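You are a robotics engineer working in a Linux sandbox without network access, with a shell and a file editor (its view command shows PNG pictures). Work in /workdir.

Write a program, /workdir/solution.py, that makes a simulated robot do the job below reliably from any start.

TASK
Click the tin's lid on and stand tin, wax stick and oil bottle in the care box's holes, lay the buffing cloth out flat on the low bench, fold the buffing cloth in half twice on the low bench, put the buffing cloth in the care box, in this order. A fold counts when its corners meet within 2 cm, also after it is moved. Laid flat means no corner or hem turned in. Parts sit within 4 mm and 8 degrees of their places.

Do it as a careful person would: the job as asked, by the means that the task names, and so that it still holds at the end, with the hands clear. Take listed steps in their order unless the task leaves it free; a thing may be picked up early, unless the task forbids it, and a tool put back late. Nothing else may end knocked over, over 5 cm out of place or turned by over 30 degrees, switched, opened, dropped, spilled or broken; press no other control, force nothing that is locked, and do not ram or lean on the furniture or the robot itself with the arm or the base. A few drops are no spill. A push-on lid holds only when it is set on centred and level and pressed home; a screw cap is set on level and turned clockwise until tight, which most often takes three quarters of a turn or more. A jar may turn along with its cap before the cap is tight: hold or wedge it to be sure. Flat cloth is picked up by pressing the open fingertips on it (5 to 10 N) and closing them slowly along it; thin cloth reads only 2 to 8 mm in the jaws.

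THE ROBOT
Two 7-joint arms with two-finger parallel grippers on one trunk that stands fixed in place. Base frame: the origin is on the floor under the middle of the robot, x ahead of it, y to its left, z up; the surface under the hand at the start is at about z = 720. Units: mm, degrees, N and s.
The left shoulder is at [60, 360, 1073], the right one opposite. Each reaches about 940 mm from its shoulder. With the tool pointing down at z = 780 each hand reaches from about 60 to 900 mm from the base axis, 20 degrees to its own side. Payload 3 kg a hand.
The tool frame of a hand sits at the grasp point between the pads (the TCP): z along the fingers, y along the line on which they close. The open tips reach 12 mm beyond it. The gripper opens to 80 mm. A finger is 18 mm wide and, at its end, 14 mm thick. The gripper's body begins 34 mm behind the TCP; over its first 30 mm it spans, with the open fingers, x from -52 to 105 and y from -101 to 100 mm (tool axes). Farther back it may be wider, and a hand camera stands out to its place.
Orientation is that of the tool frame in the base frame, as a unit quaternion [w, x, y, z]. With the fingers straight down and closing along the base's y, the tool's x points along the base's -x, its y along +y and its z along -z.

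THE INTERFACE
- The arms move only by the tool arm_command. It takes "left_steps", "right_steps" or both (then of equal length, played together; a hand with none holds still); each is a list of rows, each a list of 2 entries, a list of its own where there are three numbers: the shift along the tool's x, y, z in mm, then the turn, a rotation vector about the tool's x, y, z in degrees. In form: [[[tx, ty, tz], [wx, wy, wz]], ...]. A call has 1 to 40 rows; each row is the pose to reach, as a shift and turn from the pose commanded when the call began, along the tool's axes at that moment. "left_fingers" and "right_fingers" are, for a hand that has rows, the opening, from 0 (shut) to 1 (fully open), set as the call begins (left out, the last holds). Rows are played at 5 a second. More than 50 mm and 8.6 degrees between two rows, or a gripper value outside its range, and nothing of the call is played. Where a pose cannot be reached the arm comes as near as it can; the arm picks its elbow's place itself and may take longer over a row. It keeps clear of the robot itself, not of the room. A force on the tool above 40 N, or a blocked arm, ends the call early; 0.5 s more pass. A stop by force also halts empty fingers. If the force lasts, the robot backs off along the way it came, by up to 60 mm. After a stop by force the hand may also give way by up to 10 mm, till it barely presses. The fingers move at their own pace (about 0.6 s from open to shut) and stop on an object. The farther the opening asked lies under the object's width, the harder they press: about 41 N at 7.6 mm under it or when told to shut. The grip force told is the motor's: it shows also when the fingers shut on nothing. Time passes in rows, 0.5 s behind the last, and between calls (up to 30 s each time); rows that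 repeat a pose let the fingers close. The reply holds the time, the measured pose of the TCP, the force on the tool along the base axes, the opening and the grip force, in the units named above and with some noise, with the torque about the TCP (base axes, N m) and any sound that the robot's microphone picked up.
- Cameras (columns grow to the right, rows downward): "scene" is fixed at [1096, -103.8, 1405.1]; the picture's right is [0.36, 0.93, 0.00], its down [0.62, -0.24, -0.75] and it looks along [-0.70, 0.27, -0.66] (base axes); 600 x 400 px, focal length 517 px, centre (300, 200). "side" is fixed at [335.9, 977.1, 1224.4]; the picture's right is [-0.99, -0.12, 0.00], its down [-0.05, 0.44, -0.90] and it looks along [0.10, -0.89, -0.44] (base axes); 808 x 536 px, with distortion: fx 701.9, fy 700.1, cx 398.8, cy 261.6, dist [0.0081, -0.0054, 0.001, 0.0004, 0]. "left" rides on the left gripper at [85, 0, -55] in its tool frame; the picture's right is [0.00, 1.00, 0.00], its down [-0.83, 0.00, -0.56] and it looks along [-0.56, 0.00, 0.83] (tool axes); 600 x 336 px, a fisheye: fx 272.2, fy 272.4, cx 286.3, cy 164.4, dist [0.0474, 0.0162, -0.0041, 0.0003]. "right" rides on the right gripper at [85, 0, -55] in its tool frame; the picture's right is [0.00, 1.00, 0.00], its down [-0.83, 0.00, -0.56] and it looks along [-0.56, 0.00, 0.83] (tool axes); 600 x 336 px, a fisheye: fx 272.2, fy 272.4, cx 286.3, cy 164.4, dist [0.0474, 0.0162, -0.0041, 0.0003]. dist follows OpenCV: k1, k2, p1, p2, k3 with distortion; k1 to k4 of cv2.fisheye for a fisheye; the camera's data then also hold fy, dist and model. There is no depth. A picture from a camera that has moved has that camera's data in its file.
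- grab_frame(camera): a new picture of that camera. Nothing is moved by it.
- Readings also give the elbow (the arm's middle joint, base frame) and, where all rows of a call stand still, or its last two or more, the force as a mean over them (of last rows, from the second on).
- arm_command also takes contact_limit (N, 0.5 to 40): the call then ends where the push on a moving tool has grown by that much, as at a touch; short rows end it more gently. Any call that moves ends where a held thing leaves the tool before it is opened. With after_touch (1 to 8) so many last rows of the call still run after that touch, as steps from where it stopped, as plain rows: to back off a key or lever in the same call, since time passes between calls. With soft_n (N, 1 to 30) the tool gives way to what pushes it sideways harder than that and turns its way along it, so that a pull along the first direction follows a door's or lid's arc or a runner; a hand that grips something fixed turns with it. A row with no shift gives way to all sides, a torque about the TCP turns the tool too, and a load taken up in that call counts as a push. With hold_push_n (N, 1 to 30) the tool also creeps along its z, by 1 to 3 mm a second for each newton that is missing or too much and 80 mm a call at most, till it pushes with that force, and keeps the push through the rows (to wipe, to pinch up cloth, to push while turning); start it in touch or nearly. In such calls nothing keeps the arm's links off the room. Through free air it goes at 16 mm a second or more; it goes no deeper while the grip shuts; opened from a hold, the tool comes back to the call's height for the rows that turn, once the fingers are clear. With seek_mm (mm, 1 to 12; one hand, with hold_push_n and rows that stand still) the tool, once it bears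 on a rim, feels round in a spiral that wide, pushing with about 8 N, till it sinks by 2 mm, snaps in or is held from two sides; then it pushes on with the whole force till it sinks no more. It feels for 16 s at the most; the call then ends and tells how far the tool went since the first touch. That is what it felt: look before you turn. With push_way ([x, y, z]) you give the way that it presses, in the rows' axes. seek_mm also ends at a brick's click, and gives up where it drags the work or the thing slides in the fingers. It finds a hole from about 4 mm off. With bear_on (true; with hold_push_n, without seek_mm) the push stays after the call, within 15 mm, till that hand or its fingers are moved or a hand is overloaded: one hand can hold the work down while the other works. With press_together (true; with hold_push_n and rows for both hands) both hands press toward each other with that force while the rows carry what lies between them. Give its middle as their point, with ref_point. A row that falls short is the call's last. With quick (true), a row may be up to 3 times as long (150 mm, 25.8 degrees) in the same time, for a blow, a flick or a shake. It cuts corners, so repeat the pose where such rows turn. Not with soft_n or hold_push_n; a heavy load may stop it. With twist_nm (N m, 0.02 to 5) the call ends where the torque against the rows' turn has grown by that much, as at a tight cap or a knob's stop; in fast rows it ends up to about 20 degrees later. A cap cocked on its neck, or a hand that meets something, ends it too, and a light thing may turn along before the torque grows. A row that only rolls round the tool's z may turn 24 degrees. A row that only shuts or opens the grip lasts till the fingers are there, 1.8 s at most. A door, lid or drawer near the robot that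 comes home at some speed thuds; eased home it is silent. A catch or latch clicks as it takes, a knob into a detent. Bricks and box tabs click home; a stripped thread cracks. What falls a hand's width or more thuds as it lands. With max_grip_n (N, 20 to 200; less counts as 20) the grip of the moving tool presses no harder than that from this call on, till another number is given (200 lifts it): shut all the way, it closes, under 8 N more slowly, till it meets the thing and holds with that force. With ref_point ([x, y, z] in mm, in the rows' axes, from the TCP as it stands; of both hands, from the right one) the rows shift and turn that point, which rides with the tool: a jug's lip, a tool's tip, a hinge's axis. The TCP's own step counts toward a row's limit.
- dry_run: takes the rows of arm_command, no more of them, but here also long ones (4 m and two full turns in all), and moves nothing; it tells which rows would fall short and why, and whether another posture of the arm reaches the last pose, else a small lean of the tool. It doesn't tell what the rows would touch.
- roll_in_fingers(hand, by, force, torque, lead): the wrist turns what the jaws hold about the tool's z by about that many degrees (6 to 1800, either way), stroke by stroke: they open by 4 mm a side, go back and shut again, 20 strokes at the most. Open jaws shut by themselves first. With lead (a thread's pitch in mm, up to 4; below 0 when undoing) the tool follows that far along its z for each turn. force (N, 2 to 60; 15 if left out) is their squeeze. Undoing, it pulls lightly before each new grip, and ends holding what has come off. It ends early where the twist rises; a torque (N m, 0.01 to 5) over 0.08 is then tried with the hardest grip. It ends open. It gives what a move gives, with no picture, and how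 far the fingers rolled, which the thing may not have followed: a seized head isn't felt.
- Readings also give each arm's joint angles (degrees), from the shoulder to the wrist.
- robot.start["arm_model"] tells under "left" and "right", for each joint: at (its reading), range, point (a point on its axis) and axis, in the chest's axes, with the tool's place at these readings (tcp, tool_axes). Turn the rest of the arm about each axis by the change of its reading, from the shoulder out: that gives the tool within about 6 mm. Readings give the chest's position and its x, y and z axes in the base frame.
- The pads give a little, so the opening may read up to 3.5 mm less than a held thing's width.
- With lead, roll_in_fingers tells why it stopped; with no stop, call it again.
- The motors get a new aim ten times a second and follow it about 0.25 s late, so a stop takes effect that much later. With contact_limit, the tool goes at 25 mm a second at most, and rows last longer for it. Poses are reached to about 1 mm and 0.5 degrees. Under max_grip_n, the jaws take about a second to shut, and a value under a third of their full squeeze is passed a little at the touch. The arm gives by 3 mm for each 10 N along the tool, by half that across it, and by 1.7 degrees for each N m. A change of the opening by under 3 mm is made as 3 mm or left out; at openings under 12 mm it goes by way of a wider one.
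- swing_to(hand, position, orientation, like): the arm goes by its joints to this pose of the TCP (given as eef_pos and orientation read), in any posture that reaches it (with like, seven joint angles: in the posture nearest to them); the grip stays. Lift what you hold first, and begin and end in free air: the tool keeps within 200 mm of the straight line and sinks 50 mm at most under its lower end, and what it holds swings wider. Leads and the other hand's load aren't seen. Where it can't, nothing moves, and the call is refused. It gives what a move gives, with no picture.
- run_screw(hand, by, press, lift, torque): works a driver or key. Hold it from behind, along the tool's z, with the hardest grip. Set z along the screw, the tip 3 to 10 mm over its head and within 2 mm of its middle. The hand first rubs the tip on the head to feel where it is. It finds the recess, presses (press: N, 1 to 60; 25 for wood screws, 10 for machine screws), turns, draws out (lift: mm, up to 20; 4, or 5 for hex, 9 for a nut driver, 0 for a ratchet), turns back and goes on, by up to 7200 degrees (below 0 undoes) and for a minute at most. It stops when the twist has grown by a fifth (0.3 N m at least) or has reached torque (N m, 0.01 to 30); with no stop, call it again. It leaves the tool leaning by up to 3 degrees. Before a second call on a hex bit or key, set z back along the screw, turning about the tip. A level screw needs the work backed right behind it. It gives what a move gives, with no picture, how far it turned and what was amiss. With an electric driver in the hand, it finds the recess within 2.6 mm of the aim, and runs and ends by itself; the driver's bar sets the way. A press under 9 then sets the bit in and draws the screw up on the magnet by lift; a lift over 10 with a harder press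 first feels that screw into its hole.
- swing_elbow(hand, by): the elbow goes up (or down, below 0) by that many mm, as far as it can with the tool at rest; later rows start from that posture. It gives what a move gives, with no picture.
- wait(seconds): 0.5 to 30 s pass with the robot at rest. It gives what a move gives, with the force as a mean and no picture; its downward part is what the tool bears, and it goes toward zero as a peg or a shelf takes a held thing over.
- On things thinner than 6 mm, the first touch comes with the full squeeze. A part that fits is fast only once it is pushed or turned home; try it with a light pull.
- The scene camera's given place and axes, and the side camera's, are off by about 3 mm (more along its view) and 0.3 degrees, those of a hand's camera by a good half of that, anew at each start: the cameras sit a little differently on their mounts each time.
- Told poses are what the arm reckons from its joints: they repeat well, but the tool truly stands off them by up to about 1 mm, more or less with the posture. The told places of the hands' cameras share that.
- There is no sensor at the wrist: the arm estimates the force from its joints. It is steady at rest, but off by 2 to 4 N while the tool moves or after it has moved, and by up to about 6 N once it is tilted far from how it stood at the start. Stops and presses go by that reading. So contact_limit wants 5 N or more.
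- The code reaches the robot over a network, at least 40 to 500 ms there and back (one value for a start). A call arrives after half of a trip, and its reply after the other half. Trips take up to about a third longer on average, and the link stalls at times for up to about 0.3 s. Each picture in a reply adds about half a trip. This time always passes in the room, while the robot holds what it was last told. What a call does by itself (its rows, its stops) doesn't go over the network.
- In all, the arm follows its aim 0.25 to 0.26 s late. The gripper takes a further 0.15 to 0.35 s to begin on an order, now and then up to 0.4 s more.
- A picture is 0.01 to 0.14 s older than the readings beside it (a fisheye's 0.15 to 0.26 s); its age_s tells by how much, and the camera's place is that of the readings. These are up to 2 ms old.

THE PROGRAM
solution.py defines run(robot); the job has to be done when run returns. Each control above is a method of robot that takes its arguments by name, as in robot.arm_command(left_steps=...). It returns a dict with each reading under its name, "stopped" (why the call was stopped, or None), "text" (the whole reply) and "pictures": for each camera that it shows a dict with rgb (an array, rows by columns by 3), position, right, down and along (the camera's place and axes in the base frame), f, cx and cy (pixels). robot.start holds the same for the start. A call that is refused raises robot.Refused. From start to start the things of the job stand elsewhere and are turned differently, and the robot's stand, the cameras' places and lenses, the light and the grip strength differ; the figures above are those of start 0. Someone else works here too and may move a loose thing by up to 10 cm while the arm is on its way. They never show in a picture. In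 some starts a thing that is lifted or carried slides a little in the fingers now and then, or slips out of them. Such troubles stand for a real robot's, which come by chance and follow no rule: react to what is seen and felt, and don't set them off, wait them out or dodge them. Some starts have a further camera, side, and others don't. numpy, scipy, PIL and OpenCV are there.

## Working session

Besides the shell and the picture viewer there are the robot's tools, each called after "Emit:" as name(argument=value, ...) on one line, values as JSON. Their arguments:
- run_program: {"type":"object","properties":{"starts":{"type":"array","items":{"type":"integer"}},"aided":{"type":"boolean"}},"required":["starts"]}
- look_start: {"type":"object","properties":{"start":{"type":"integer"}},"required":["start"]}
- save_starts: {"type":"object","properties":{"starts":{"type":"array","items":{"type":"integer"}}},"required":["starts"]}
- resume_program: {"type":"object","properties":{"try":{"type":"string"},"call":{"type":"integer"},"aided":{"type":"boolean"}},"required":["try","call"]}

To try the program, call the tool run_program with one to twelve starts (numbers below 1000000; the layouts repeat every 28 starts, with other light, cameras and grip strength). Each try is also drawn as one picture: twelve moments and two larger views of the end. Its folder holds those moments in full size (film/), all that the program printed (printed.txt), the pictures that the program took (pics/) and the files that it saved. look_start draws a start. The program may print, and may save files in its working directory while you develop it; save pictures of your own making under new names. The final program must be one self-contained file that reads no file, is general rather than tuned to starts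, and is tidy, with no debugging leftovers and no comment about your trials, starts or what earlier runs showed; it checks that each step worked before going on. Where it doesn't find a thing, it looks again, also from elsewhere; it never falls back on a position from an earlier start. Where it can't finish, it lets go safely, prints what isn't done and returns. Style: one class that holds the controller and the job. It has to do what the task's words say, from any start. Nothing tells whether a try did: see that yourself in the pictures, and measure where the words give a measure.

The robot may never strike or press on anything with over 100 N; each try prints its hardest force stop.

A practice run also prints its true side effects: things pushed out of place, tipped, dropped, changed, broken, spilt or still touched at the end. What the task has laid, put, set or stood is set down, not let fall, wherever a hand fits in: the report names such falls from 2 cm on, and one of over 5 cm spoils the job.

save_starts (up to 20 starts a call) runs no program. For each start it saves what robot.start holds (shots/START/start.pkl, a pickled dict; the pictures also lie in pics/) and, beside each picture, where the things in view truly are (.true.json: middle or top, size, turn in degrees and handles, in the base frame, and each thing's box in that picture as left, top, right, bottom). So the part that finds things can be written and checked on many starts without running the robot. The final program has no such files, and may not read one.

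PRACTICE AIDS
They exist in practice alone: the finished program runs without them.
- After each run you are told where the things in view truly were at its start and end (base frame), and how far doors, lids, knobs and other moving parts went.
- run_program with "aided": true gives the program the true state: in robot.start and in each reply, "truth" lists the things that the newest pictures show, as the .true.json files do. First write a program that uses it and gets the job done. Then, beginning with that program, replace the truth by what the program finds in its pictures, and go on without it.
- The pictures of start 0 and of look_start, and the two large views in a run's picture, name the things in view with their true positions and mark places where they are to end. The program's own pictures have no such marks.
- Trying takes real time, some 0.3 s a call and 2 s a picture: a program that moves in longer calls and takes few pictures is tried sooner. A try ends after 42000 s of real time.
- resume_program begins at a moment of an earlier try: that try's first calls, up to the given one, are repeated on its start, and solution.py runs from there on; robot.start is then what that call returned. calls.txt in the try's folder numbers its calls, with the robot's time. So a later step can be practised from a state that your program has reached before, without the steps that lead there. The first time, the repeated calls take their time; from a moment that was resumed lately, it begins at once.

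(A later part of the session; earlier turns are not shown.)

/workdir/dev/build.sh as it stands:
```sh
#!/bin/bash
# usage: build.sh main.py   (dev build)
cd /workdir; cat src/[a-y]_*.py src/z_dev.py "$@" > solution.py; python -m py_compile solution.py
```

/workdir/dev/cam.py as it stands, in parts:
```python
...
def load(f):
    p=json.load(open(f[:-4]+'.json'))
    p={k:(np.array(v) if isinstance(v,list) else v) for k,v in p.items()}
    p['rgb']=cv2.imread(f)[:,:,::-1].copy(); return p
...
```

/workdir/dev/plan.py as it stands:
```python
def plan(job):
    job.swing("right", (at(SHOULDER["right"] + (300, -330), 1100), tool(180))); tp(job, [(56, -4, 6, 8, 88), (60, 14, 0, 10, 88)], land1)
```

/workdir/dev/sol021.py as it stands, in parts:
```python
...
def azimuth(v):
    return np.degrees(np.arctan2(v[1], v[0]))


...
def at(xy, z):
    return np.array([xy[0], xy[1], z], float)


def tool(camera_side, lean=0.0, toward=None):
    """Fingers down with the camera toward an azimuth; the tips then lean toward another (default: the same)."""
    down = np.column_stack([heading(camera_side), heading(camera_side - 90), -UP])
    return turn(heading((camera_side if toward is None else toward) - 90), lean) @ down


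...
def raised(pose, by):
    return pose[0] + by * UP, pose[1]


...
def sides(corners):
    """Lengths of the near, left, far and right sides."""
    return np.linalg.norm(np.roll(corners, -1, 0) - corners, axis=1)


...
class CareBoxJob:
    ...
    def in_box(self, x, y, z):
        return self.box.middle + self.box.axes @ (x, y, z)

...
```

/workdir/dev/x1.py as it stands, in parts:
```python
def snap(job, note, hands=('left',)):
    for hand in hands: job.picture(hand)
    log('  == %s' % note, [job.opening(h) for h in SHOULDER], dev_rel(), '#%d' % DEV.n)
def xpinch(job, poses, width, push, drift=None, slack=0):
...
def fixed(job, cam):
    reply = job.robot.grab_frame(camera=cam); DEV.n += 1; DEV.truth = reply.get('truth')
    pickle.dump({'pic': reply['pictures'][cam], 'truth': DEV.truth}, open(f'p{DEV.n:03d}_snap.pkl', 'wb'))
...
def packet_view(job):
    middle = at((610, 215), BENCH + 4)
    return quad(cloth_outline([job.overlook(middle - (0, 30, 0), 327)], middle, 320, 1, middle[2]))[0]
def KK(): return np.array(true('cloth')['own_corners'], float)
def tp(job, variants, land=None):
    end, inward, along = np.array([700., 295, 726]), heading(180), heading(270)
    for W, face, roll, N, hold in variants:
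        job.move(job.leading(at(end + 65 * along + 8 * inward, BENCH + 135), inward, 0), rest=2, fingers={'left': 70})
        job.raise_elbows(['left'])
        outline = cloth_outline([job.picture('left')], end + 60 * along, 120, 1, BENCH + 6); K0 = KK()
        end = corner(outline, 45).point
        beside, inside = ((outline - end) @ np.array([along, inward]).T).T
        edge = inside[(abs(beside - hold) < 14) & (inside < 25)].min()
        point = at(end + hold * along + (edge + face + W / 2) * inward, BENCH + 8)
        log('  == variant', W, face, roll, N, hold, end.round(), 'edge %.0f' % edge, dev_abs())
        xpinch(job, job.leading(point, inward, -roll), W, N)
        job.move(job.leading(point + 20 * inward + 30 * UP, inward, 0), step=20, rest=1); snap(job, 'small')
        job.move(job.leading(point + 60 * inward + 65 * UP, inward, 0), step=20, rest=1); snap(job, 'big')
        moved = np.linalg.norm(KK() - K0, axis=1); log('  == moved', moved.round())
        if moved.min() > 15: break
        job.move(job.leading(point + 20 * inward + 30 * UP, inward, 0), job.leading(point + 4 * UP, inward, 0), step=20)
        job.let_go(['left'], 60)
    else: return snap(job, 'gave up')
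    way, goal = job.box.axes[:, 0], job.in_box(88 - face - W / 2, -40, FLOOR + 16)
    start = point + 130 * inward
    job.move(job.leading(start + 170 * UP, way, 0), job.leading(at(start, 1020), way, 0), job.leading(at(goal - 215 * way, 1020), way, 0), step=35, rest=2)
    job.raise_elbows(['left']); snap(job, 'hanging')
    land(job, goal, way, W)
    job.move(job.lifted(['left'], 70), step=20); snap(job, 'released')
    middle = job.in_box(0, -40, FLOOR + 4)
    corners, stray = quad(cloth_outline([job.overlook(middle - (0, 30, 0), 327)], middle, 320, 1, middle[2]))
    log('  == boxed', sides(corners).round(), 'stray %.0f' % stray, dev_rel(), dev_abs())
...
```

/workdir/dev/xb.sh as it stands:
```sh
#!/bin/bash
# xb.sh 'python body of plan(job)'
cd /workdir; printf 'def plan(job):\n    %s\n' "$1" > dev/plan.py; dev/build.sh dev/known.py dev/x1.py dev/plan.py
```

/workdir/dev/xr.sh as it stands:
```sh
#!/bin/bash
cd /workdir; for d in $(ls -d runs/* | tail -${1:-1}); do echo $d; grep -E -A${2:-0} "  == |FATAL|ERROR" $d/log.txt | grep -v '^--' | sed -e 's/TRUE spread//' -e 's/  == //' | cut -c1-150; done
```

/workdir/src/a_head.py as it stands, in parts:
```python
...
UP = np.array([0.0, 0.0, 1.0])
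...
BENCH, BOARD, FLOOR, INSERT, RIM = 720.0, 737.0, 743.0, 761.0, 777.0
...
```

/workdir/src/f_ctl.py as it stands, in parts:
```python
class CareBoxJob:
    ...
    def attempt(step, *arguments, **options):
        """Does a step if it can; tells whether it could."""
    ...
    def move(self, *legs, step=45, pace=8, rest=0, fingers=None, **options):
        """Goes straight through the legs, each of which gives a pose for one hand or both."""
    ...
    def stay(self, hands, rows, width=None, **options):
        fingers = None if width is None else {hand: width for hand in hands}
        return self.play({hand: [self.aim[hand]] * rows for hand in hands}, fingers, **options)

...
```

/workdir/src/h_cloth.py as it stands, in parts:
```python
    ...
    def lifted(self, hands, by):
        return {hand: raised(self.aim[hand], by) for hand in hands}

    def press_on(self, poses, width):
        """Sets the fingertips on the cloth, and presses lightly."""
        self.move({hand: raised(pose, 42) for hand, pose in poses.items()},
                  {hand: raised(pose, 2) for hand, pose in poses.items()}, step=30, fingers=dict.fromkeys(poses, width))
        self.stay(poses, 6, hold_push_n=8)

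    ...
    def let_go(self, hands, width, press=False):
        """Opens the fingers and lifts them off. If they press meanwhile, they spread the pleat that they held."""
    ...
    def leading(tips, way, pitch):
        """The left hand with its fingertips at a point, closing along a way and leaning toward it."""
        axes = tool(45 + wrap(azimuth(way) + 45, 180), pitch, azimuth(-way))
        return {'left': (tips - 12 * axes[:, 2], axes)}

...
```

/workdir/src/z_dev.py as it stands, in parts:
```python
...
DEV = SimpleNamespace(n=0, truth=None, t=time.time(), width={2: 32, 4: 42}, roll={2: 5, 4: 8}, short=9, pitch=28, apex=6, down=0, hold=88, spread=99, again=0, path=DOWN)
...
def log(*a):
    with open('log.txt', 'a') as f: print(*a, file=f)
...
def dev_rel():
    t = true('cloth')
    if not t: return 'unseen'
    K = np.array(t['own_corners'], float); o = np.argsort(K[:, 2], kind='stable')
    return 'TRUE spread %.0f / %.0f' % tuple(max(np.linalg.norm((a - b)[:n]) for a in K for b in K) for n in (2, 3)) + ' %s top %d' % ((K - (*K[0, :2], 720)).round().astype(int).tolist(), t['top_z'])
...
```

View /workdir/dev/m.png

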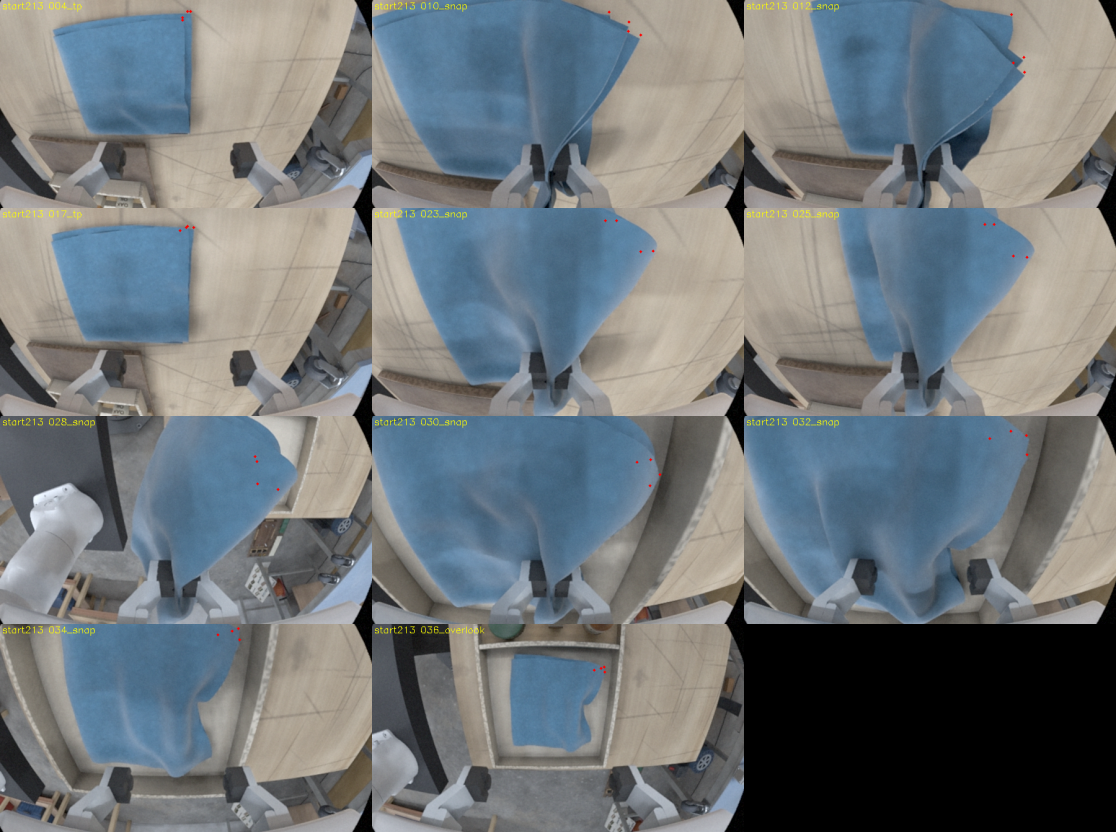

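```bash
cd /workdir
cat >> dev/x1.py <<'E'
def centre(job, variants):
    for W, az, N, off in variants:
        corners = packet_view(job) if not getattr(DEV, 'c', None) else DEV.c[0]
        point = at(corners.mean(0) + off, BENCH + 20)
        log('  == variant', W, az, N, off, sides(corners).round(), dev_rel())
        pose = point, tool(az)
        xpinch(job, {'left': pose}, W, N)
        job.move({'left': raised(pose, 150)}, {'left': (point + (-60, -60, 150), pose[1])}, {'left': raised(pose, 150)}, step=30, rest=2); snap(job, 'hanging'); fixed(job, 'scene')
        job.move({'left': raised(pose, 60)}, step=20, rest=1); snap(job, 'half')
        job.move({'left': raised(pose, 4)}, step=12); job.stay(['left'], 4, hold_push_n=N); snap(job, 'laid')
        job.attempt(job.stay, ['left'], 3, W + 2, hold_push_n=N); snap(job, 'opened')
        job.move(job.lifted(['left'], 70), step=20)
    log('  == end', sides(packet_view(job)).round(), dev_rel())
E
dev/xb.sh 'centre(job, [(62, 90, 9, (0, 0, 0)), (62, 180, 9, (0, 0, 0)), (62, 135, 9, (0, 0, 0))])'
```

```text
(no output)
```

Emit:
resume_program(try="039_start213", call=222, aided=true)

```text
start 213: the program ran to its end; ended at 442 s after 53 calls; force stops 0; side effects: none; picture: runs/042_start213/film.png
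truly, at the start (base frame, mm): polish tin middle [407.0, 68.0, 754.0], turned -90.0 degrees; wax stick middle [545.0, 38.0, 768.0], turned -82.0 degrees; oil bottle middle [600.0, 38.0, 783.0], turned -90.0 degrees; polish lid middle [488.0, 38.0, 743.0], turned -90.0 degrees; buffing cloth middle [485.0, 270.0, 738.0], its own corners [[451.0, 365.0, 721.0], [489.0, 250.0, 721.0], [615.0, 134.0, 721.0], [400.0, 308.0, 721.0]], 27% lying open; low bench top [633.0, 240.0, 720.0], turned -90.0 degrees; care box top [500.0, -219.0, 743.0], turned -90.0 degrees; care box middle [500.0, -180.0, 757.0], turned -90.0 degrees; care kit board middle [500.0, -130.0, 735.0], turned -90.0 degrees; folded orange t-shirt middle [520.0, 711.0, 749.0], turned -89.0 degrees; folded orange t-shirt middle [526.0, 703.0, 729.0], turned -91.0 degrees
truly, at the end (base frame, mm): polish tin middle [434.0, -64.0, 760.0], turned 159.0 degrees; wax stick middle [510.0, -64.0, 774.0], turned -90.0 degrees; oil bottle middle [572.0, -64.0, 789.0], turned -90.0 degrees; polish lid middle [434.0, -64.0, 775.0], turned -106.0 degrees; buffing cloth middle [595.0, 186.0, 738.0], its own corners [[612.0, 232.0, 721.0], [606.0, 249.0, 722.0], [555.0, 226.0, 721.0], [535.0, 215.0, 731.0]], 17% lying open; low bench top [633.0, 240.0, 720.0], turned -90.0 degrees; care box top [500.0, -220.0, 743.0], turned -90.0 degrees; care box middle [500.0, -181.0, 757.0], turned -90.0 degrees; care kit board middle [500.0, -130.0, 735.0], turned -90.0 degrees
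truly, parts that move: first castor wheel turns from 0 (shut) to 360 (open) degrees: -0 at the start, -0 to -0 on the way, -0 at the end
```

```bash
cd /workdir; dev/xr.sh; cat dev/xv.py | head -20; python dev/xv.py 1 tp,snap,overlook 0.62
```

```text
runs/042_start213
variant 62 90 9 (0, 0, 0) [178. 176. 169. 176.]  13 / 14 [[0, 0, 5], [-9, -7, 7], [-9, -10, 1], [-3, 0, 3]] top 739
hanging [3.6, 24.1]  45 / 93 [[0, 0, 73], [7, -15, 85], [42, -1, 1], [44, 8, 3]] top 896 #8
half [3.6, 24.1]  51 / 51 [[0, 0, 7], [22, -8, 7], [47, 6, 1], [49, 15, 4]] top 807 #11
laid [3.6, 24.1]  46 / 46 [[0, 0, 7], [22, -7, 6], [41, 7, 1], [43, 16, 4]] top 780 #14
opened [64.1, 24.1]  41 / 42 [[0, 0, 8], [19, 1, 4], [32, 16, 1], [33, 25, 5]] top 778 #16
variant 62 180 9 (0, 0, 0) [172. 105. 174.  83.]  41 / 41 [[0, 0, 7], [19, 0, 4], [32, 15, 1], [33, 24, 5]] top 772
hanging [4.3, 24.1]  105 / 126 [[0, 0, 73], [-10, 20, 90], [-91, 45, 1], [-90, 55, 4]] top 918 #25
half [4.3, 24.1]  111 / 111 [[0, 0, 3], [-14, 22, 1], [-98, 42, 1], [-98, 52, 4]] top 827 #28
laid [4.3, 24.1]  103 / 103 [[0, 0, 1], [-23, 31, 1], [-93, 35, 1], [-93, 44, 4]] top 771 #31
opened [63.7, 24.1]  98 / 98 [[0, 0, 1], [-28, 26, 1], [-97, 5, 1], [-97, 15, 3]] top 773 #33
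variant 62 135 9 (0, 0, 0) [177. 148. 117. 140.]  97 / 97 [[0, 0, 1], [-27, 26, 1], [-96, 4, 1], [-96, 14, 3]] top 774
hanging [6.5, 24.1]  59 / 144 [[0, 0, 68], [-12, 8, 83], [-56, -3, 9], [-58, 13, 152]] top 914 #42
half [6.5, 24.1]  55 / 78 [[0, 0, 1], [-6, 17, 1], [-47, -1, 1], [-52, 17, 57]] top 824 #45
laid [6.5, 24.1]  66 / 67 [[0, 0, 3], [-7, 17, 2], [-48, -6, 1], [-66, -4, 16]] top 771 #48
opened [64.4, 24.1]  83 / 84 [[0, 0, 1], [-7, 17, 2], [-57, -7, 1], [-80, -22, 11]] top 765 #50
end [148. 121. 111. 133.]  79 / 79 [[0, 0, 1], [-6, 17, 2], [-57, -6, 1], [-77, -17, 11]] top 774
import sys,glob; sys.path.insert(0,'/workdir/dev')
from show import *
d=sorted(glob.glob('runs/*'))[-int(sys.argv[1])]
fs=[f for f in sorted(glob.glob(d+'/p*.pkl')) if any(k in f for k in sys.argv[2].split(','))]
ims=[]
for f in fs:
    o=raw(f); ims.append((255*(o/255.)**0.75).astype('uint8'))
mont(ims,'dev/m.png',3,float(sys.argv[3]) if len(sys.argv)>3 else 0.8)
```

View /workdir/dev/m.png

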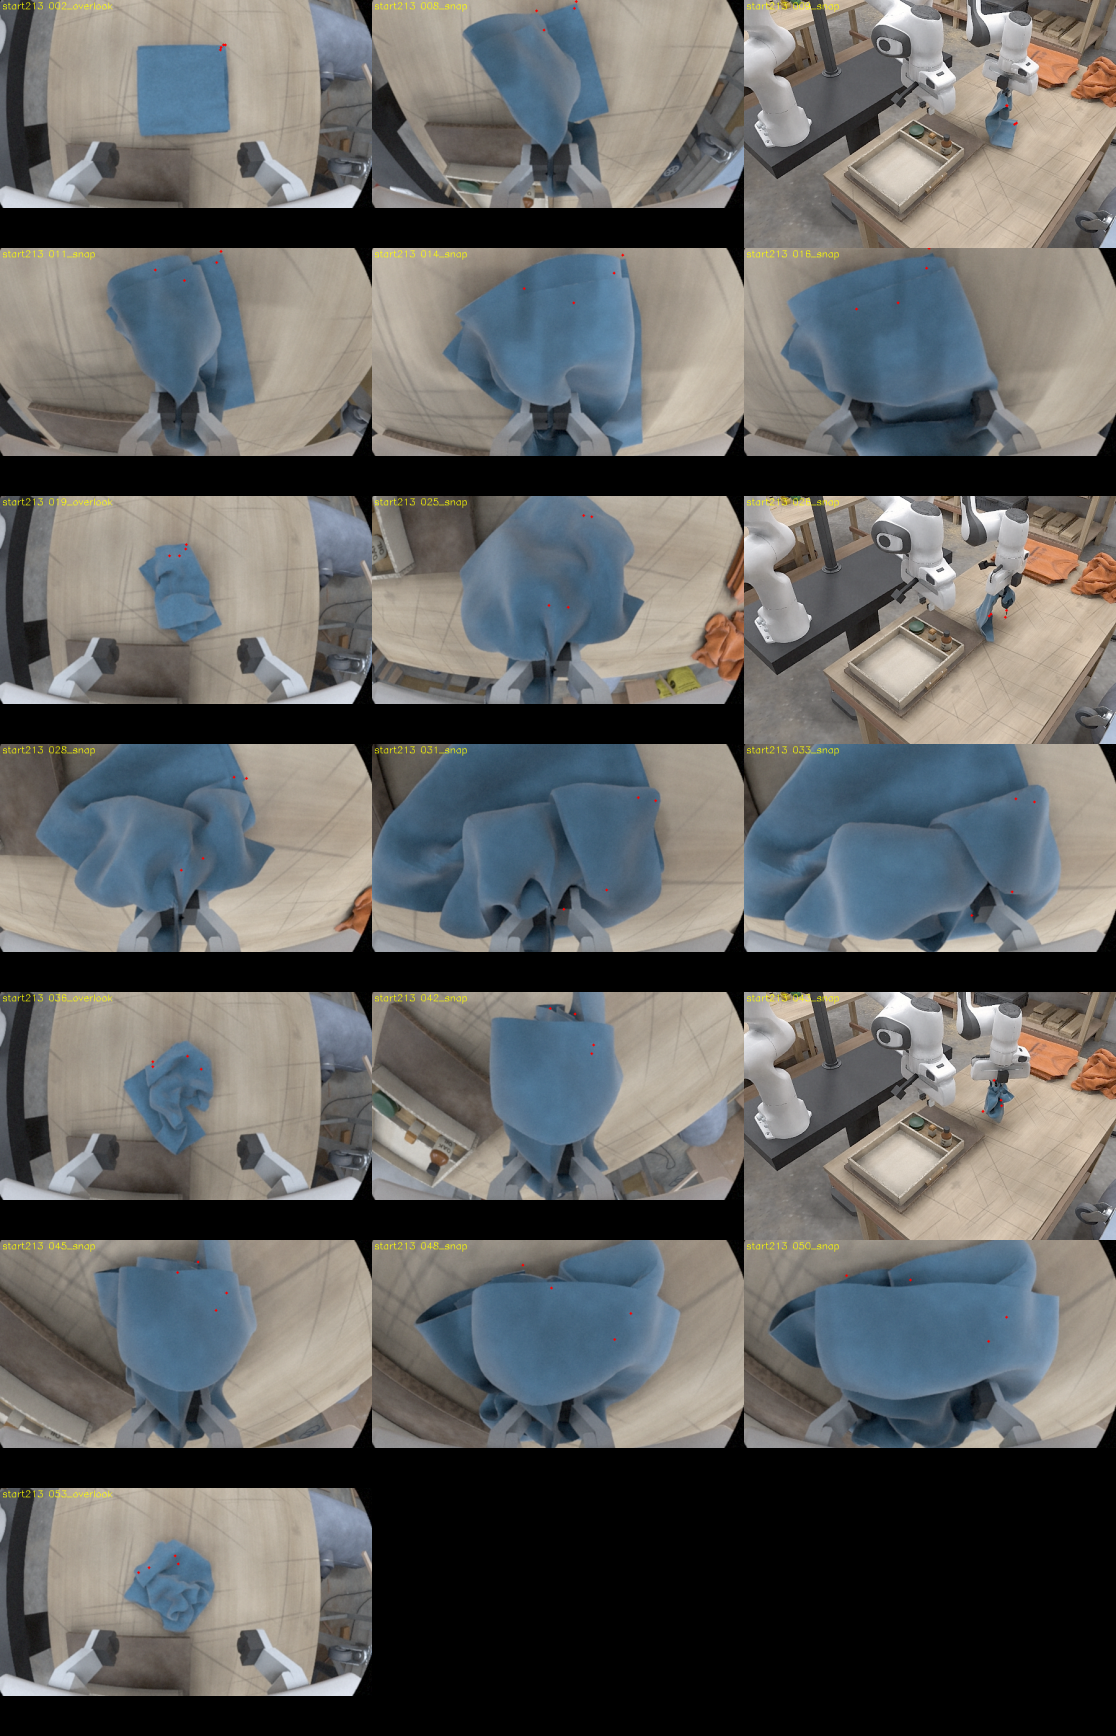

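```bash
cd /workdir; for r in 041 042; do grep -E "hold_p" runs/${r}*/log.txt | sed -e 's/ J \[.*//' | cut -c1-130 | head -5; done; python - <<'E'
import pickle,glob,numpy as np
for f in sorted(glob.glob('/workdir/runs/041*/p*.pkl'))[:1]:
    d=pickle.load(open(f,'rb'))
    for t in d['truth']:
        if 'cloth' in t['name']: print(t)
E
grep -E "hold_p" runs/022_start213/log.txt | sed -e 's/ J \[.*//' | cut -c1-130 | sed -n '3,14p'; sed -n '5,8p' runs/041*/log.txt | cut -c1-200
```

```text
  #6 l t=371.3 rt=250 n=6 hold_p at [688. 207. 736.] err [-0.4 -0.4 -5.9] 1.0 F [-2. -1.  8.] op 55.4
  #7 l t=374.3 rt=279 n=2 hold_p at [688. 206. 736.] err [-0.2 -0.2 -0.4] 0.6 F [-2. -1.  8.] op 3.2
  #19 l t=388.0 rt=391 n=6 hold_p at [674. 198. 736.] err [ 1.8 -0.7 -5.7] 0.2 F [-4.  0.  9.] op 59.4
  #20 l t=390.8 rt=431 n=2 hold_p at [674. 198. 738.] err [ 0.6 -0.1  2.1] 0.2 F [-1.  0. 11.] op 7.9
  #4 l t=368.0 rt=29 n=6 hold_p at [624. 207. 736.] err [ 0.8 -0.8 -6.4] 0.1 F [-2.  1.  8.] op 61.9
  #5 l t=373.8 rt=80 n=2 hold_p at [624. 207. 736.] err [0.2 0.1 0.1] 0.3 F [-1. -0.  8.] op 3.6
  #13 l t=383.1 rt=170 n=4 hold_p at [624. 207. 742.] err [ 1.3 -0.9 -1.6] 0.1 F [-2. -0.  7.] op 3.6
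  #15 l t=385.1 rt=193 n=3 hold_p at [625. 207. 742.] err [ 0.8  0.1 -0.5] 0.4 F [0. 0. 9.] op 64.1
  #21 l t=394.7 rt=255 n=6 hold_p at [623. 190. 740.] err [ 1.   0.2 -2.4] 0.4 F [-3.  0.  8.] op 61.9
{'name': 'buffing cloth', 'centre': [622.0, 209.0, 724.0], 'corners': [[708.0, 124.0, 734.0], [708.0, 298.0, 725.0], [530.0, 294.0, 728.0], [538.0, 116.0, 729.0]], 'top_z': 739.0, 'own_corners': [[708.0, 298.0, 725.0], [699.0, 291.0, 727.0], [699.0, 288.0, 721.0], [705.0, 298.0, 723.0]], 'lies_open': 0.26}
  #65 l t=100.0 rt=284 n=3 hold_p,seek_m at [436. -67. 784.] err [ -0.2   0.4 -17.2] 0.1 F [-1.  0.  3.] op 53.6
  #113 l t=166.3 rt=474 n=6 hold_p at [507. 268. 738.] err [ 0.2 -0.2  1.5] 0.0 F [0. 1. 8.] op 39.6
  #114 l t=172.1 rt=542 n=2 hold_p at [507. 268. 738.] err [-0.1  0.  -0.7] 0.4 F [-0.  0.  8.] op 2.9
  #137 l t=211.9 rt=835 n=6 hold_p at [654. 327. 734.] err [ 0.5  1.  -2.2] 0.1 F [-3. -0.  8.] op 40.0
  #138 l t=213.5 rt=851 n=2 hold_p at [654. 327. 734.] err [0.6 0.3 0.1] 0.2 F [-1. -0.  7.] op 2.5
  #156 r t=246.8 rt=1051 n=6 hold_p at [492. 120. 734.] err [ 1.4  0.9 -2.1] 0.3 F [-0. -1.  8.] op 40.0
  #156 l t=246.8 rt=1051 n=6 hold_p at [461. 439. 734.] err [-1.2  0.8 -2.2] 0.1 F [-4.  0. 12.] op 40.0
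  #157 r t=252.6 rt=1101 n=2 hold_p at [492. 120. 734.] err [0. 0. 0.] 0.4 F [-3. -2.  8.] op 3.2
  #157 l t=252.6 rt=1101 n=2 hold_p at [461. 439. 734.] err [-0.1  0.1  0.2] 0.1 F [-1.  0.  4.] op 2.9
  #161 l t=264.3 rt=1209 n=4 hold_p at [480. 449. 734.] err [-0.5 -0.2 -2.8] 0.4 F [-0. -1.  3.] op 2.9
  #161 r t=264.3 rt=1209 n=4 hold_p at [480. 126. 734.] err [ 0.4  0.2 -3. ] 0.1 F [-1. -1.  6.] op 3.2
  #176 r t=286.8 rt=1318 n=6 hold_p at [463. 129. 734.] err [ 1.   0.6 -2. ] 0.2 F [-1. -2.  7.] op 0.0
     cloth [[708, 298, 725], [699, 291, 727], [699, 288, 721], [705, 298, 723]] top 739.0 open 0.26
    corner [708. 295.] angle 90 [1.5 0.9]
  == variant 56 -4 6 8 88 [708. 295. 726.] edge -3 [[708, 298, 725], [699, 291, 727], [699, 288, 721], [705, 298, 723]]
  #5 l t=369.5 rt=236 n=5  at [689. 206. 742.] err [ 0.4 -0.6 -0.3] 0.4 F [-1. -1.  1.] op 56.2 J [-3, 50, 18, 96, -19, 43, -65]  
```

```bash
cd /workdir
python - <<'E'
p='dev/x1.py'; s=open(p).read()
s=s.replace("job.leading(point + 4 * UP, inward, 0), step=20)","job.leading(point + 4 * UP + 8 * inward, inward, 0), step=20)")
s=s.replace("job.in_box(88 - face - W / 2, -40, FLOOR + 16)","job.in_box(84 - face - W / 2, -40, FLOOR + 14)")
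s+='''def land2(job, goal, way, W):
    job.move(*(job.leading(goal + above * UP - before * way, way, 0) for above, before in ((190, 215), (140, 215), (122, 140), (88, 98), (55, 60), (22, 25), (0, 0))), step=20, rest=1)
    snap(job, 'laid'); job.stay(['left'], 2, W); snap(job, 'opened')
'''
open(p,'w').write(s)
E
dev/xb.sh 'job.swing("right", (at(SHOULDER["right"] + (300, -330), 1100), tool(180))); tp(job, [(48, -4, 3, 10, 88), (56, -4, 2, 12, 88)], land2)'
```

```text
(no output)
```

Emit:
resume_program(try="039_start213", call=222, aided=true)

```text
start 213: the program ran to its end; ended at 399 s after 23 calls; force stops 0; side effects: none; picture: runs/043_start213/film.png
truly, at the start (base frame, mm): polish tin middle [407.0, 68.0, 754.0], turned -90.0 degrees; wax stick middle [545.0, 38.0, 768.0], turned -82.0 degrees; oil bottle middle [600.0, 38.0, 783.0], turned -90.0 degrees; polish lid middle [488.0, 38.0, 743.0], turned -90.0 degrees; buffing cloth middle [485.0, 270.0, 738.0], its own corners [[451.0, 365.0, 721.0], [489.0, 250.0, 721.0], [615.0, 134.0, 721.0], [400.0, 308.0, 721.0]], 27% lying open; low bench top [633.0, 240.0, 720.0], turned -90.0 degrees; care box top [500.0, -219.0, 743.0], turned -90.0 degrees; care box middle [500.0, -180.0, 757.0], turned -90.0 degrees; care kit board middle [500.0, -130.0, 735.0], turned -90.0 degrees; folded orange t-shirt middle [520.0, 711.0, 749.0], turned -89.0 degrees; folded orange t-shirt middle [526.0, 703.0, 729.0], turned -91.0 degrees
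truly, at the end (base frame, mm): polish tin middle [434.0, -64.0, 760.0], turned 159.0 degrees; wax stick middle [510.0, -64.0, 774.0], turned -90.0 degrees; oil bottle middle [572.0, -64.0, 789.0], turned -90.0 degrees; polish lid middle [434.0, -64.0, 775.0], turned -106.0 degrees; buffing cloth middle [493.0, -220.0, 751.0], its own corners [[589.0, -135.0, 747.0], [583.0, -137.0, 748.0], [438.0, -115.0, 745.0], [580.0, -139.0, 744.0]], 27% lying open; low bench top [633.0, 240.0, 720.0], turned -90.0 degrees; care box top [500.0, -220.0, 743.0], turned -90.0 degrees; care box middle [500.0, -181.0, 757.0], turned -90.0 degrees; care kit board middle [500.0, -130.0, 735.0], turned -90.0 degrees
truly, parts that move: first castor wheel turns from 0 (shut) to 360 (open) degrees: -0 at the start, -0 to -0 on the way, -0 at the end; first castor fork turns from 0 (shut) to 360 (open) degrees: 0 at the start, 0 to 0 on the way, 0 at the end
```

```bash
cd /workdir; dev/xr.sh; grep -E "hold_p" $(ls -d runs/* | tail -1)/log.txt | sed -e 's/ J \[.*//' | cut -c1-130 | head -5; python dev/xv.py 1 tp,snap,overlook 0.62
```

```text
runs/043_start213
variant 48 -4 3 10 88 [708. 295. 726.] edge -2 [[708, 298, 725], [699, 291, 727], [699, 288, 721], [705, 298, 723]]
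small [3.2, 24.1]  15 / 44 [[0, 0, 42], [-7, -3, 43], [0, 9, 1], [-3, -6, 37]] top 786 #10
big [3.2, 24.1]  51 / 84 [[0, 0, 69], [-10, 2, 70], [26, 34, 1], [-4, -7, 62]] top 821 #12
moved [82. 77. 15. 83.]
hanging [3.2, 24.1]  83 / 223 [[0, 0, 299], [-9, 7, 296], [-53, 51, 88], [-20, -25, 272]] top 1048 #15
laid [3.2, 24.1]  150 / 151 [[0, 0, 45], [-4, -2, 44], [-148, 23, 25], [-4, -7, 24]] top 784 #17
opened [47.9, 24.1]  152 / 152 [[0, 0, 26], [-5, -2, 28], [-151, 20, 25], [-9, -5, 24]] top 773 #19
released [47.9, 24.1]  152 / 152 [[0, 0, 27], [-6, -2, 28], [-151, 20, 25], [-9, -4, 24]] top 773 #21
boxed [173. 193. 159. 182.] stray 33  152 / 152 [[0, 0, 27], [-6, -2, 28], [-151, 20, 25], [-9, -4, 24]] top 773 [[589, -135, 747], [583, -137, 748], 
  #6 l t=371.3 rt=26 n=6 hold_p at [691. 207. 734.] err [ 0.2  0.4 -7.7] 0.2 F [-2.  1. 10.] op 48.2
  #7 l t=377.1 rt=70 n=2 hold_p at [692. 206. 735.] err [ 0.9 -1.   1.1] 0.4 F [-0. -1. 10.] op 5.8
```

View /workdir/dev/m.png

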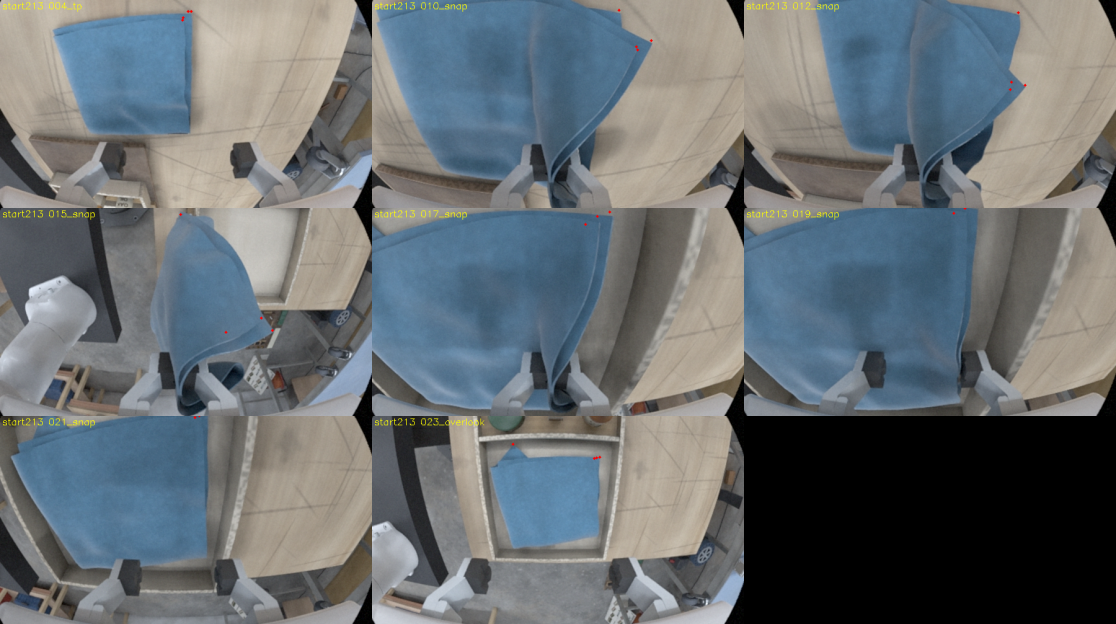

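```bash
cd /workdir
python - <<'E'
p='dev/x1.py'; s=open(p).read()
a=s.index("        job.move(job.leading(point + 60 * inward + 65 * UP"); b=s.index("        job.let_go(['left'], 60)\n    else: return snap")
s=s[:a]+'''        log('  == moved', np.linalg.norm(KK() - K0, axis=1).round())
        if KK()[:, 2].min() > 728: break
        job.move(job.leading(point + 4 * UP + DEV.back * inward, inward, 0), step=10)
'''+s[b:]
s+="DEV.back = 12\n"
open(p,'w').write(s)
E
dev/xb.sh 'job.swing("right", (at(SHOULDER["right"] + (300, -330), 1100), tool(180))); tp(job, [(38, -4, 5, 8, 88), (44, -4, 4.5, 8, 88), (50, -4, 3, 8, 88)], land2)'
```

```text
(no output)
```

Emit:
resume_program(try="039_start213", call=222, aided=true)

```text
start 213: the program ran to its end; ended at 406 s after 36 calls; force stops 0; side effects: none; picture: runs/044_start213/film.png
truly, at the start (base frame, mm): polish tin middle [407.0, 68.0, 754.0], turned -90.0 degrees; wax stick middle [545.0, 38.0, 768.0], turned -82.0 degrees; oil bottle middle [600.0, 38.0, 783.0], turned -90.0 degrees; polish lid middle [488.0, 38.0, 743.0], turned -90.0 degrees; buffing cloth middle [485.0, 270.0, 738.0], its own corners [[451.0, 365.0, 721.0], [489.0, 250.0, 721.0], [615.0, 134.0, 721.0], [400.0, 308.0, 721.0]], 27% lying open; low bench top [633.0, 240.0, 720.0], turned -90.0 degrees; care box top [500.0, -219.0, 743.0], turned -90.0 degrees; care box middle [500.0, -180.0, 757.0], turned -90.0 degrees; care kit board middle [500.0, -130.0, 735.0], turned -90.0 degrees; folded orange t-shirt middle [520.0, 711.0, 749.0], turned -89.0 degrees; folded orange t-shirt middle [526.0, 703.0, 729.0], turned -91.0 degrees
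truly, at the end (base frame, mm): polish tin middle [434.0, -64.0, 760.0], turned 159.0 degrees; wax stick middle [510.0, -64.0, 774.0], turned -90.0 degrees; oil bottle middle [572.0, -64.0, 789.0], turned -90.0 degrees; polish lid middle [434.0, -64.0, 775.0], turned -106.0 degrees; buffing cloth middle [645.0, 208.0, 726.0], its own corners [[736.0, 274.0, 725.0], [730.0, 288.0, 724.0], [728.0, 273.0, 721.0], [735.0, 277.0, 724.0]], 25% lying open; low bench top [633.0, 240.0, 720.0], turned -90.0 degrees; care box top [500.0, -220.0, 743.0], turned -90.0 degrees; care kit board middle [500.0, -130.0, 735.0], turned -90.0 degrees; care box middle [500.0, -181.0, 757.0], turned -90.0 degrees; first castor wheel middle [1050.0, 10.0, 732.0], turned to -0.0 degrees (shut 0.0, open 360.0); first castor fork middle [1086.0, 10.0, 767.0], turned to 0.0 degrees (shut 0.0, open 360.0)
truly, parts that move: first castor wheel turns from 0 (shut) to 360 (open) degrees: -0 at the start, -0 to -0 on the way, -0 at the end; first castor fork turns from 0 (shut) to 360 (open) degrees: 0 at the start, 0 to 0 on the way, 0 at the end
```

```bash
cd /workdir; dev/xr.sh; grep -E "hold_p" $(ls -d runs/* | tail -1)/log.txt | sed -e 's/ J \[.*//' | cut -c1-130 | head -6; python dev/xv.py 1 tp,snap,overlook 0.62
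```

```text
runs/044_start213
variant 38 -4 5 8 88 [708. 295. 726.] edge -3 [[708, 298, 725], [699, 291, 727], [699, 288, 721], [705, 298, 723]]
small [3.2, 24.1]  12 / 50 [[0, 0, 45], [-3, -8, 50], [9, -7, 1], [5, -1, 32]] top 783 #10
moved [42. 44.  5. 30.]
variant 44 -4 4.5 8 88 [710. 293. 726.] edge -1 [[710, 296, 725], [707, 290, 726], [698, 289, 721], [705, 295, 723]]
small [3.2, 24.1]  17 / 45 [[0, 0, 41], [1, 1, 43], [-1, 17, 1], [2, 12, 29]] top 793 #21
moved [50. 46. 18. 35.]
variant 50 -4 3 8 88 [722. 286. 726.] edge -3 [[727, 283, 724], [722, 289, 726], [712, 285, 721], [721, 285, 723]]
small [4.0, 24.1]  14 / 22 [[0, 0, 20], [3, 14, 16], [3, 13, 3], [7, 10, 10]] top 796 #32
moved [45. 36. 34. 36.]
gave up [60.1, 24.1]  15 / 15 [[0, 0, 5], [-6, 14, 4], [-8, -1, 1], [-1, 3, 4]] top 750 #36
  #6 l t=371.5 rt=26 n=6 hold_p at [696. 206. 735.] err [-0.7 -0.7 -7.2] 0.5 F [-2. -0.  8.] op 37.8
  #7 l t=372.9 rt=35 n=2 hold_p at [697. 206. 742.] err [ 0.9 -0.4  7.2] 0.5 F [-4.  1. 16.] op 3.6
  #17 l t=384.5 rt=84 n=6 hold_p at [694. 205. 735.] err [-0.4 -0.4 -6.8] 0.4 F [-2.  0.  5.] op 43.6
  #18 l t=386.4 rt=95 n=2 hold_p at [694. 204. 737.] err [ 0.4 -0.5  1.6] 0.7 F [-3. -1.  8.] op 3.2
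  #28 l t=398.0 rt=155 n=6 hold_p at [705. 198. 734.] err [ 0.2  0.  -7.7] 0.4 F [-4.  0.  9.] op 49.7
  #29 l t=399.8 rt=167 n=2 hold_p at [706. 197. 735.] err [ 1.3 -0.8  1.1] 0.4 F [-2. -1.  9.] op 4.3
```

View /workdir/dev/m.png

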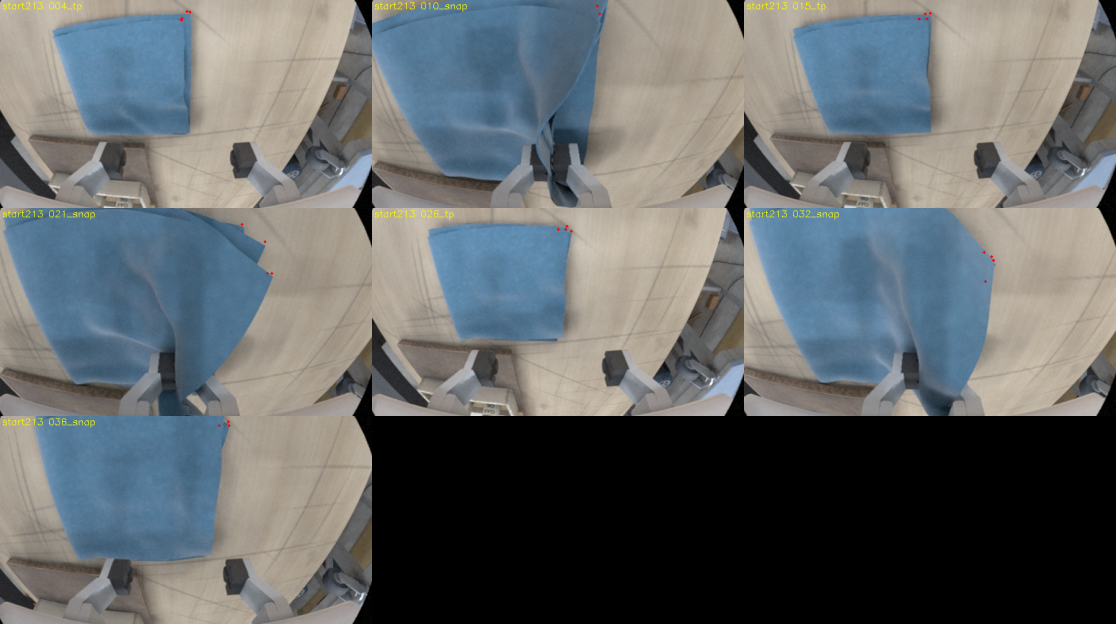

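```bash
cd /workdir
python - <<'E'
p='dev/x1.py'; s=open(p).read()
a=s.index("        job.move(job.leading(point + 20 * inward + 30 * UP, inward, 0), step=20, rest=1); snap(job, 'small')"); b=s.index("        job.let_go(['left'], 60)\n    else: return snap")
s=s[:a]+'''        job.move(job.leading(point + 20 * inward + 30 * UP, inward, 0), job.leading(point + 85 * inward + 75 * UP, inward, 0), step=20, rest=1); snap(job, 'big')
        if KK()[:, 2].min() > 728: break
        job.move(job.leading(point + 20 * inward + 30 * UP, inward, 0), job.leading(point + 4 * UP + DEV.back * inward, inward, 0), step=15)
'''+s[b:]
s+='''def land3(job, goal, way, W):
    def go(*legs, **k): job.move(*(job.leading(job.in_box(x, -40, z), way, 0) for x, z in legs), **k)
    go((-170, 930), (-170, 880), (-70, 868), (20, 845), (122, 838), step=25, rest=1); snap(job, 'beyond')
    go((114, 786), step=15, rest=1); snap(job, 'laid'); job.stay(['left'], 2, 44); snap(job, 'opened')
    go((114, 850), (40, 850), step=25, rest=1, fingers={'left': 44}); snap(job, 'hung')
    pose = job.in_box(45, -40, FLOOR + 18), tool(azimuth(way) + 180)
    job.press_on({'left': pose}, 60)
    job.move({'left': (job.aim['left'][0] - 88 * way, job.aim['left'][1])}, step=12, rest=1, hold_push_n=6); snap(job, 'dragged')
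    job.move(job.lifted(['left'], 15), step=15)
'''
open(p,'w').write(s)
E
dev/xb.sh 'job.swing("right", (at(SHOULDER["right"] + (300, -330), 1100), tool(180))); tp(job, [(60, 15, 0, 10, 88), (70, 15, 0, 10, 88)], land3)'
```

```text
(no output)
```

Emit:
resume_program(try="039_start213", call=222, aided=true)

```text
start 213: the program ran to its end; ended at 425 s after 41 calls; force stops 0; side effects: none; picture: runs/045_start213/film.png
truly, at the start (base frame, mm): polish tin middle [407.0, 68.0, 754.0], turned -90.0 degrees; wax stick middle [545.0, 38.0, 768.0], turned -82.0 degrees; oil bottle middle [600.0, 38.0, 783.0], turned -90.0 degrees; polish lid middle [488.0, 38.0, 743.0], turned -90.0 degrees; buffing cloth middle [485.0, 270.0, 738.0], its own corners [[451.0, 365.0, 721.0], [489.0, 250.0, 721.0], [615.0, 134.0, 721.0], [400.0, 308.0, 721.0]], 27% lying open; low bench top [633.0, 240.0, 720.0], turned -90.0 degrees; care box top [500.0, -219.0, 743.0], turned -90.0 degrees; care box middle [500.0, -180.0, 757.0], turned -90.0 degrees; care kit board middle [500.0, -130.0, 735.0], turned -90.0 degrees; folded orange t-shirt middle [520.0, 711.0, 749.0], turned -89.0 degrees; folded orange t-shirt middle [526.0, 703.0, 729.0], turned -91.0 degrees
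truly, at the end (base frame, mm): polish tin middle [431.0, -64.0, 760.0], turned 159.0 degrees; wax stick middle [506.0, -64.0, 774.0], turned -91.0 degrees; oil bottle middle [568.0, -66.0, 789.0], turned -91.0 degrees; polish lid middle [431.0, -64.0, 775.0], turned -106.0 degrees; buffing cloth middle [615.0, -222.0, 762.0], its own corners [[682.0, -136.0, 721.0], [594.0, -176.0, 778.0], [634.0, -178.0, 721.0], [653.0, -136.0, 721.0]], 16% lying open; low bench top [633.0, 240.0, 720.0], turned -90.0 degrees; care box top [492.0, -220.0, 743.0], turned -91.0 degrees; care box middle [493.0, -181.0, 757.0], turned -91.0 degrees; care kit board middle [494.0, -130.0, 735.0], turned -91.0 degrees
truly, parts that move: first castor wheel turns from 0 (shut) to 360 (open) degrees: -0 at the start, -0 to -0 on the way, -0 at the end
```

```bash
cd /workdir; dev/xr.sh; grep -E "hold_p" $(ls -d runs/* | tail -1)/log.txt | sed -e 's/ J \[.*//' | cut -c1-130 | head -6; python dev/xv.py 1 tp,snap,overlook 0.62
```

```text
runs/045_start213
variant 60 15 0 10 88 [708. 295. 726.] edge -3 [[708, 298, 725], [699, 291, 727], [699, 288, 721], [705, 298, 723]]
big [10.4, 24.1]  120 / 124 [[0, 0, 4], [-116, -29, 37], [-16, -6, 1], [-10, 4, 2]] top 816 #10
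variant 70 15 0 10 88 [713. 294. 726.] edge 3 [[713, 297, 726], [637, 252, 724], [697, 289, 721], [703, 298, 723]]
big [6.1, 24.1]  69 / 72 [[0, 0, 67], [-69, -5, 86], [-24, 1, 55], [-12, 10, 63]] top 851 #21
hanging [6.1, 24.1]  70 / 72 [[0, 0, 285], [-70, -6, 302], [-25, 3, 272], [-11, 11, 281]] top 1068 #24
beyond [6.1, 24.1]  71 / 73 [[0, 0, 101], [-71, -7, 118], [-25, 3, 88], [-12, 11, 98]] top 885 #26
laid [6.1, 24.1]  71 / 73 [[0, 0, 52], [-71, 1, 67], [-27, 5, 38], [-12, 11, 46]] top 834 #28
opened [44.3, 24.1]  88 / 91 [[0, 0, 21], [-87, -13, 45], [-31, -5, 20], [-10, 7, 23]] top 825 #30
hung [44.3, 24.1]  93 / 108 [[0, 0, 1], [-83, -41, 57], [-44, -48, 9], [-31, -2, 1]] top 804 #32
dragged [60.1, 24.1]  97 / 112 [[0, 0, 1], [-88, -40, 58], [-48, -42, 1], [-29, 0, 1]] top 804 #36
released [60.1, 24.1]  97 / 112 [[0, 0, 1], [-88, -40, 58], [-48, -42, 1], [-29, 0, 1]] top 804 #39
boxed [181.  97. 175. 101.] stray 26  97 / 112 [[0, 0, 1], [-88, -40, 58], [-48, -42, 1], [-29, 0, 1]] top 804 [[682, -136, 721], [594, -176, 778], [6
  #6 l t=371.5 rt=32 n=6 hold_p at [667. 207. 736.] err [ 0.6  0.2 -5.5] 0.5 F [-3. -1. 10.] op 59.8
  #7 l t=373.9 rt=53 n=2 hold_p at [668. 207. 736.] err [ 1.7 -0.3 -0.3] 0.5 F [ 1. -0. 11.] op 10.4
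  #17 l t=388.2 rt=127 n=6 hold_p at [661. 205. 736.] err [ 1.2 -0.6 -6.3] 0.6 F [-1. -0.  9.] op 69.8
  #18 l t=390.9 rt=156 n=2 hold_p at [662. 205. 736.] err [ 0.6 -0.1  0.3] 0.2 F [-0. -0.  9.] op 6.1
  #34 l t=416.4 rt=369 n=6 hold_p at [ 546. -222.  755.] err [ 1.  -0.9 -7.7] 0.2 F [-0.  1.  7.] op 60.1
  #35 l t=418.7 rt=390 n=9 hold_p at [ 458. -222.  755.] err [ 0.1 -0.2 -0.2] 0.1 F [1. 0. 5.] op 60.1
```

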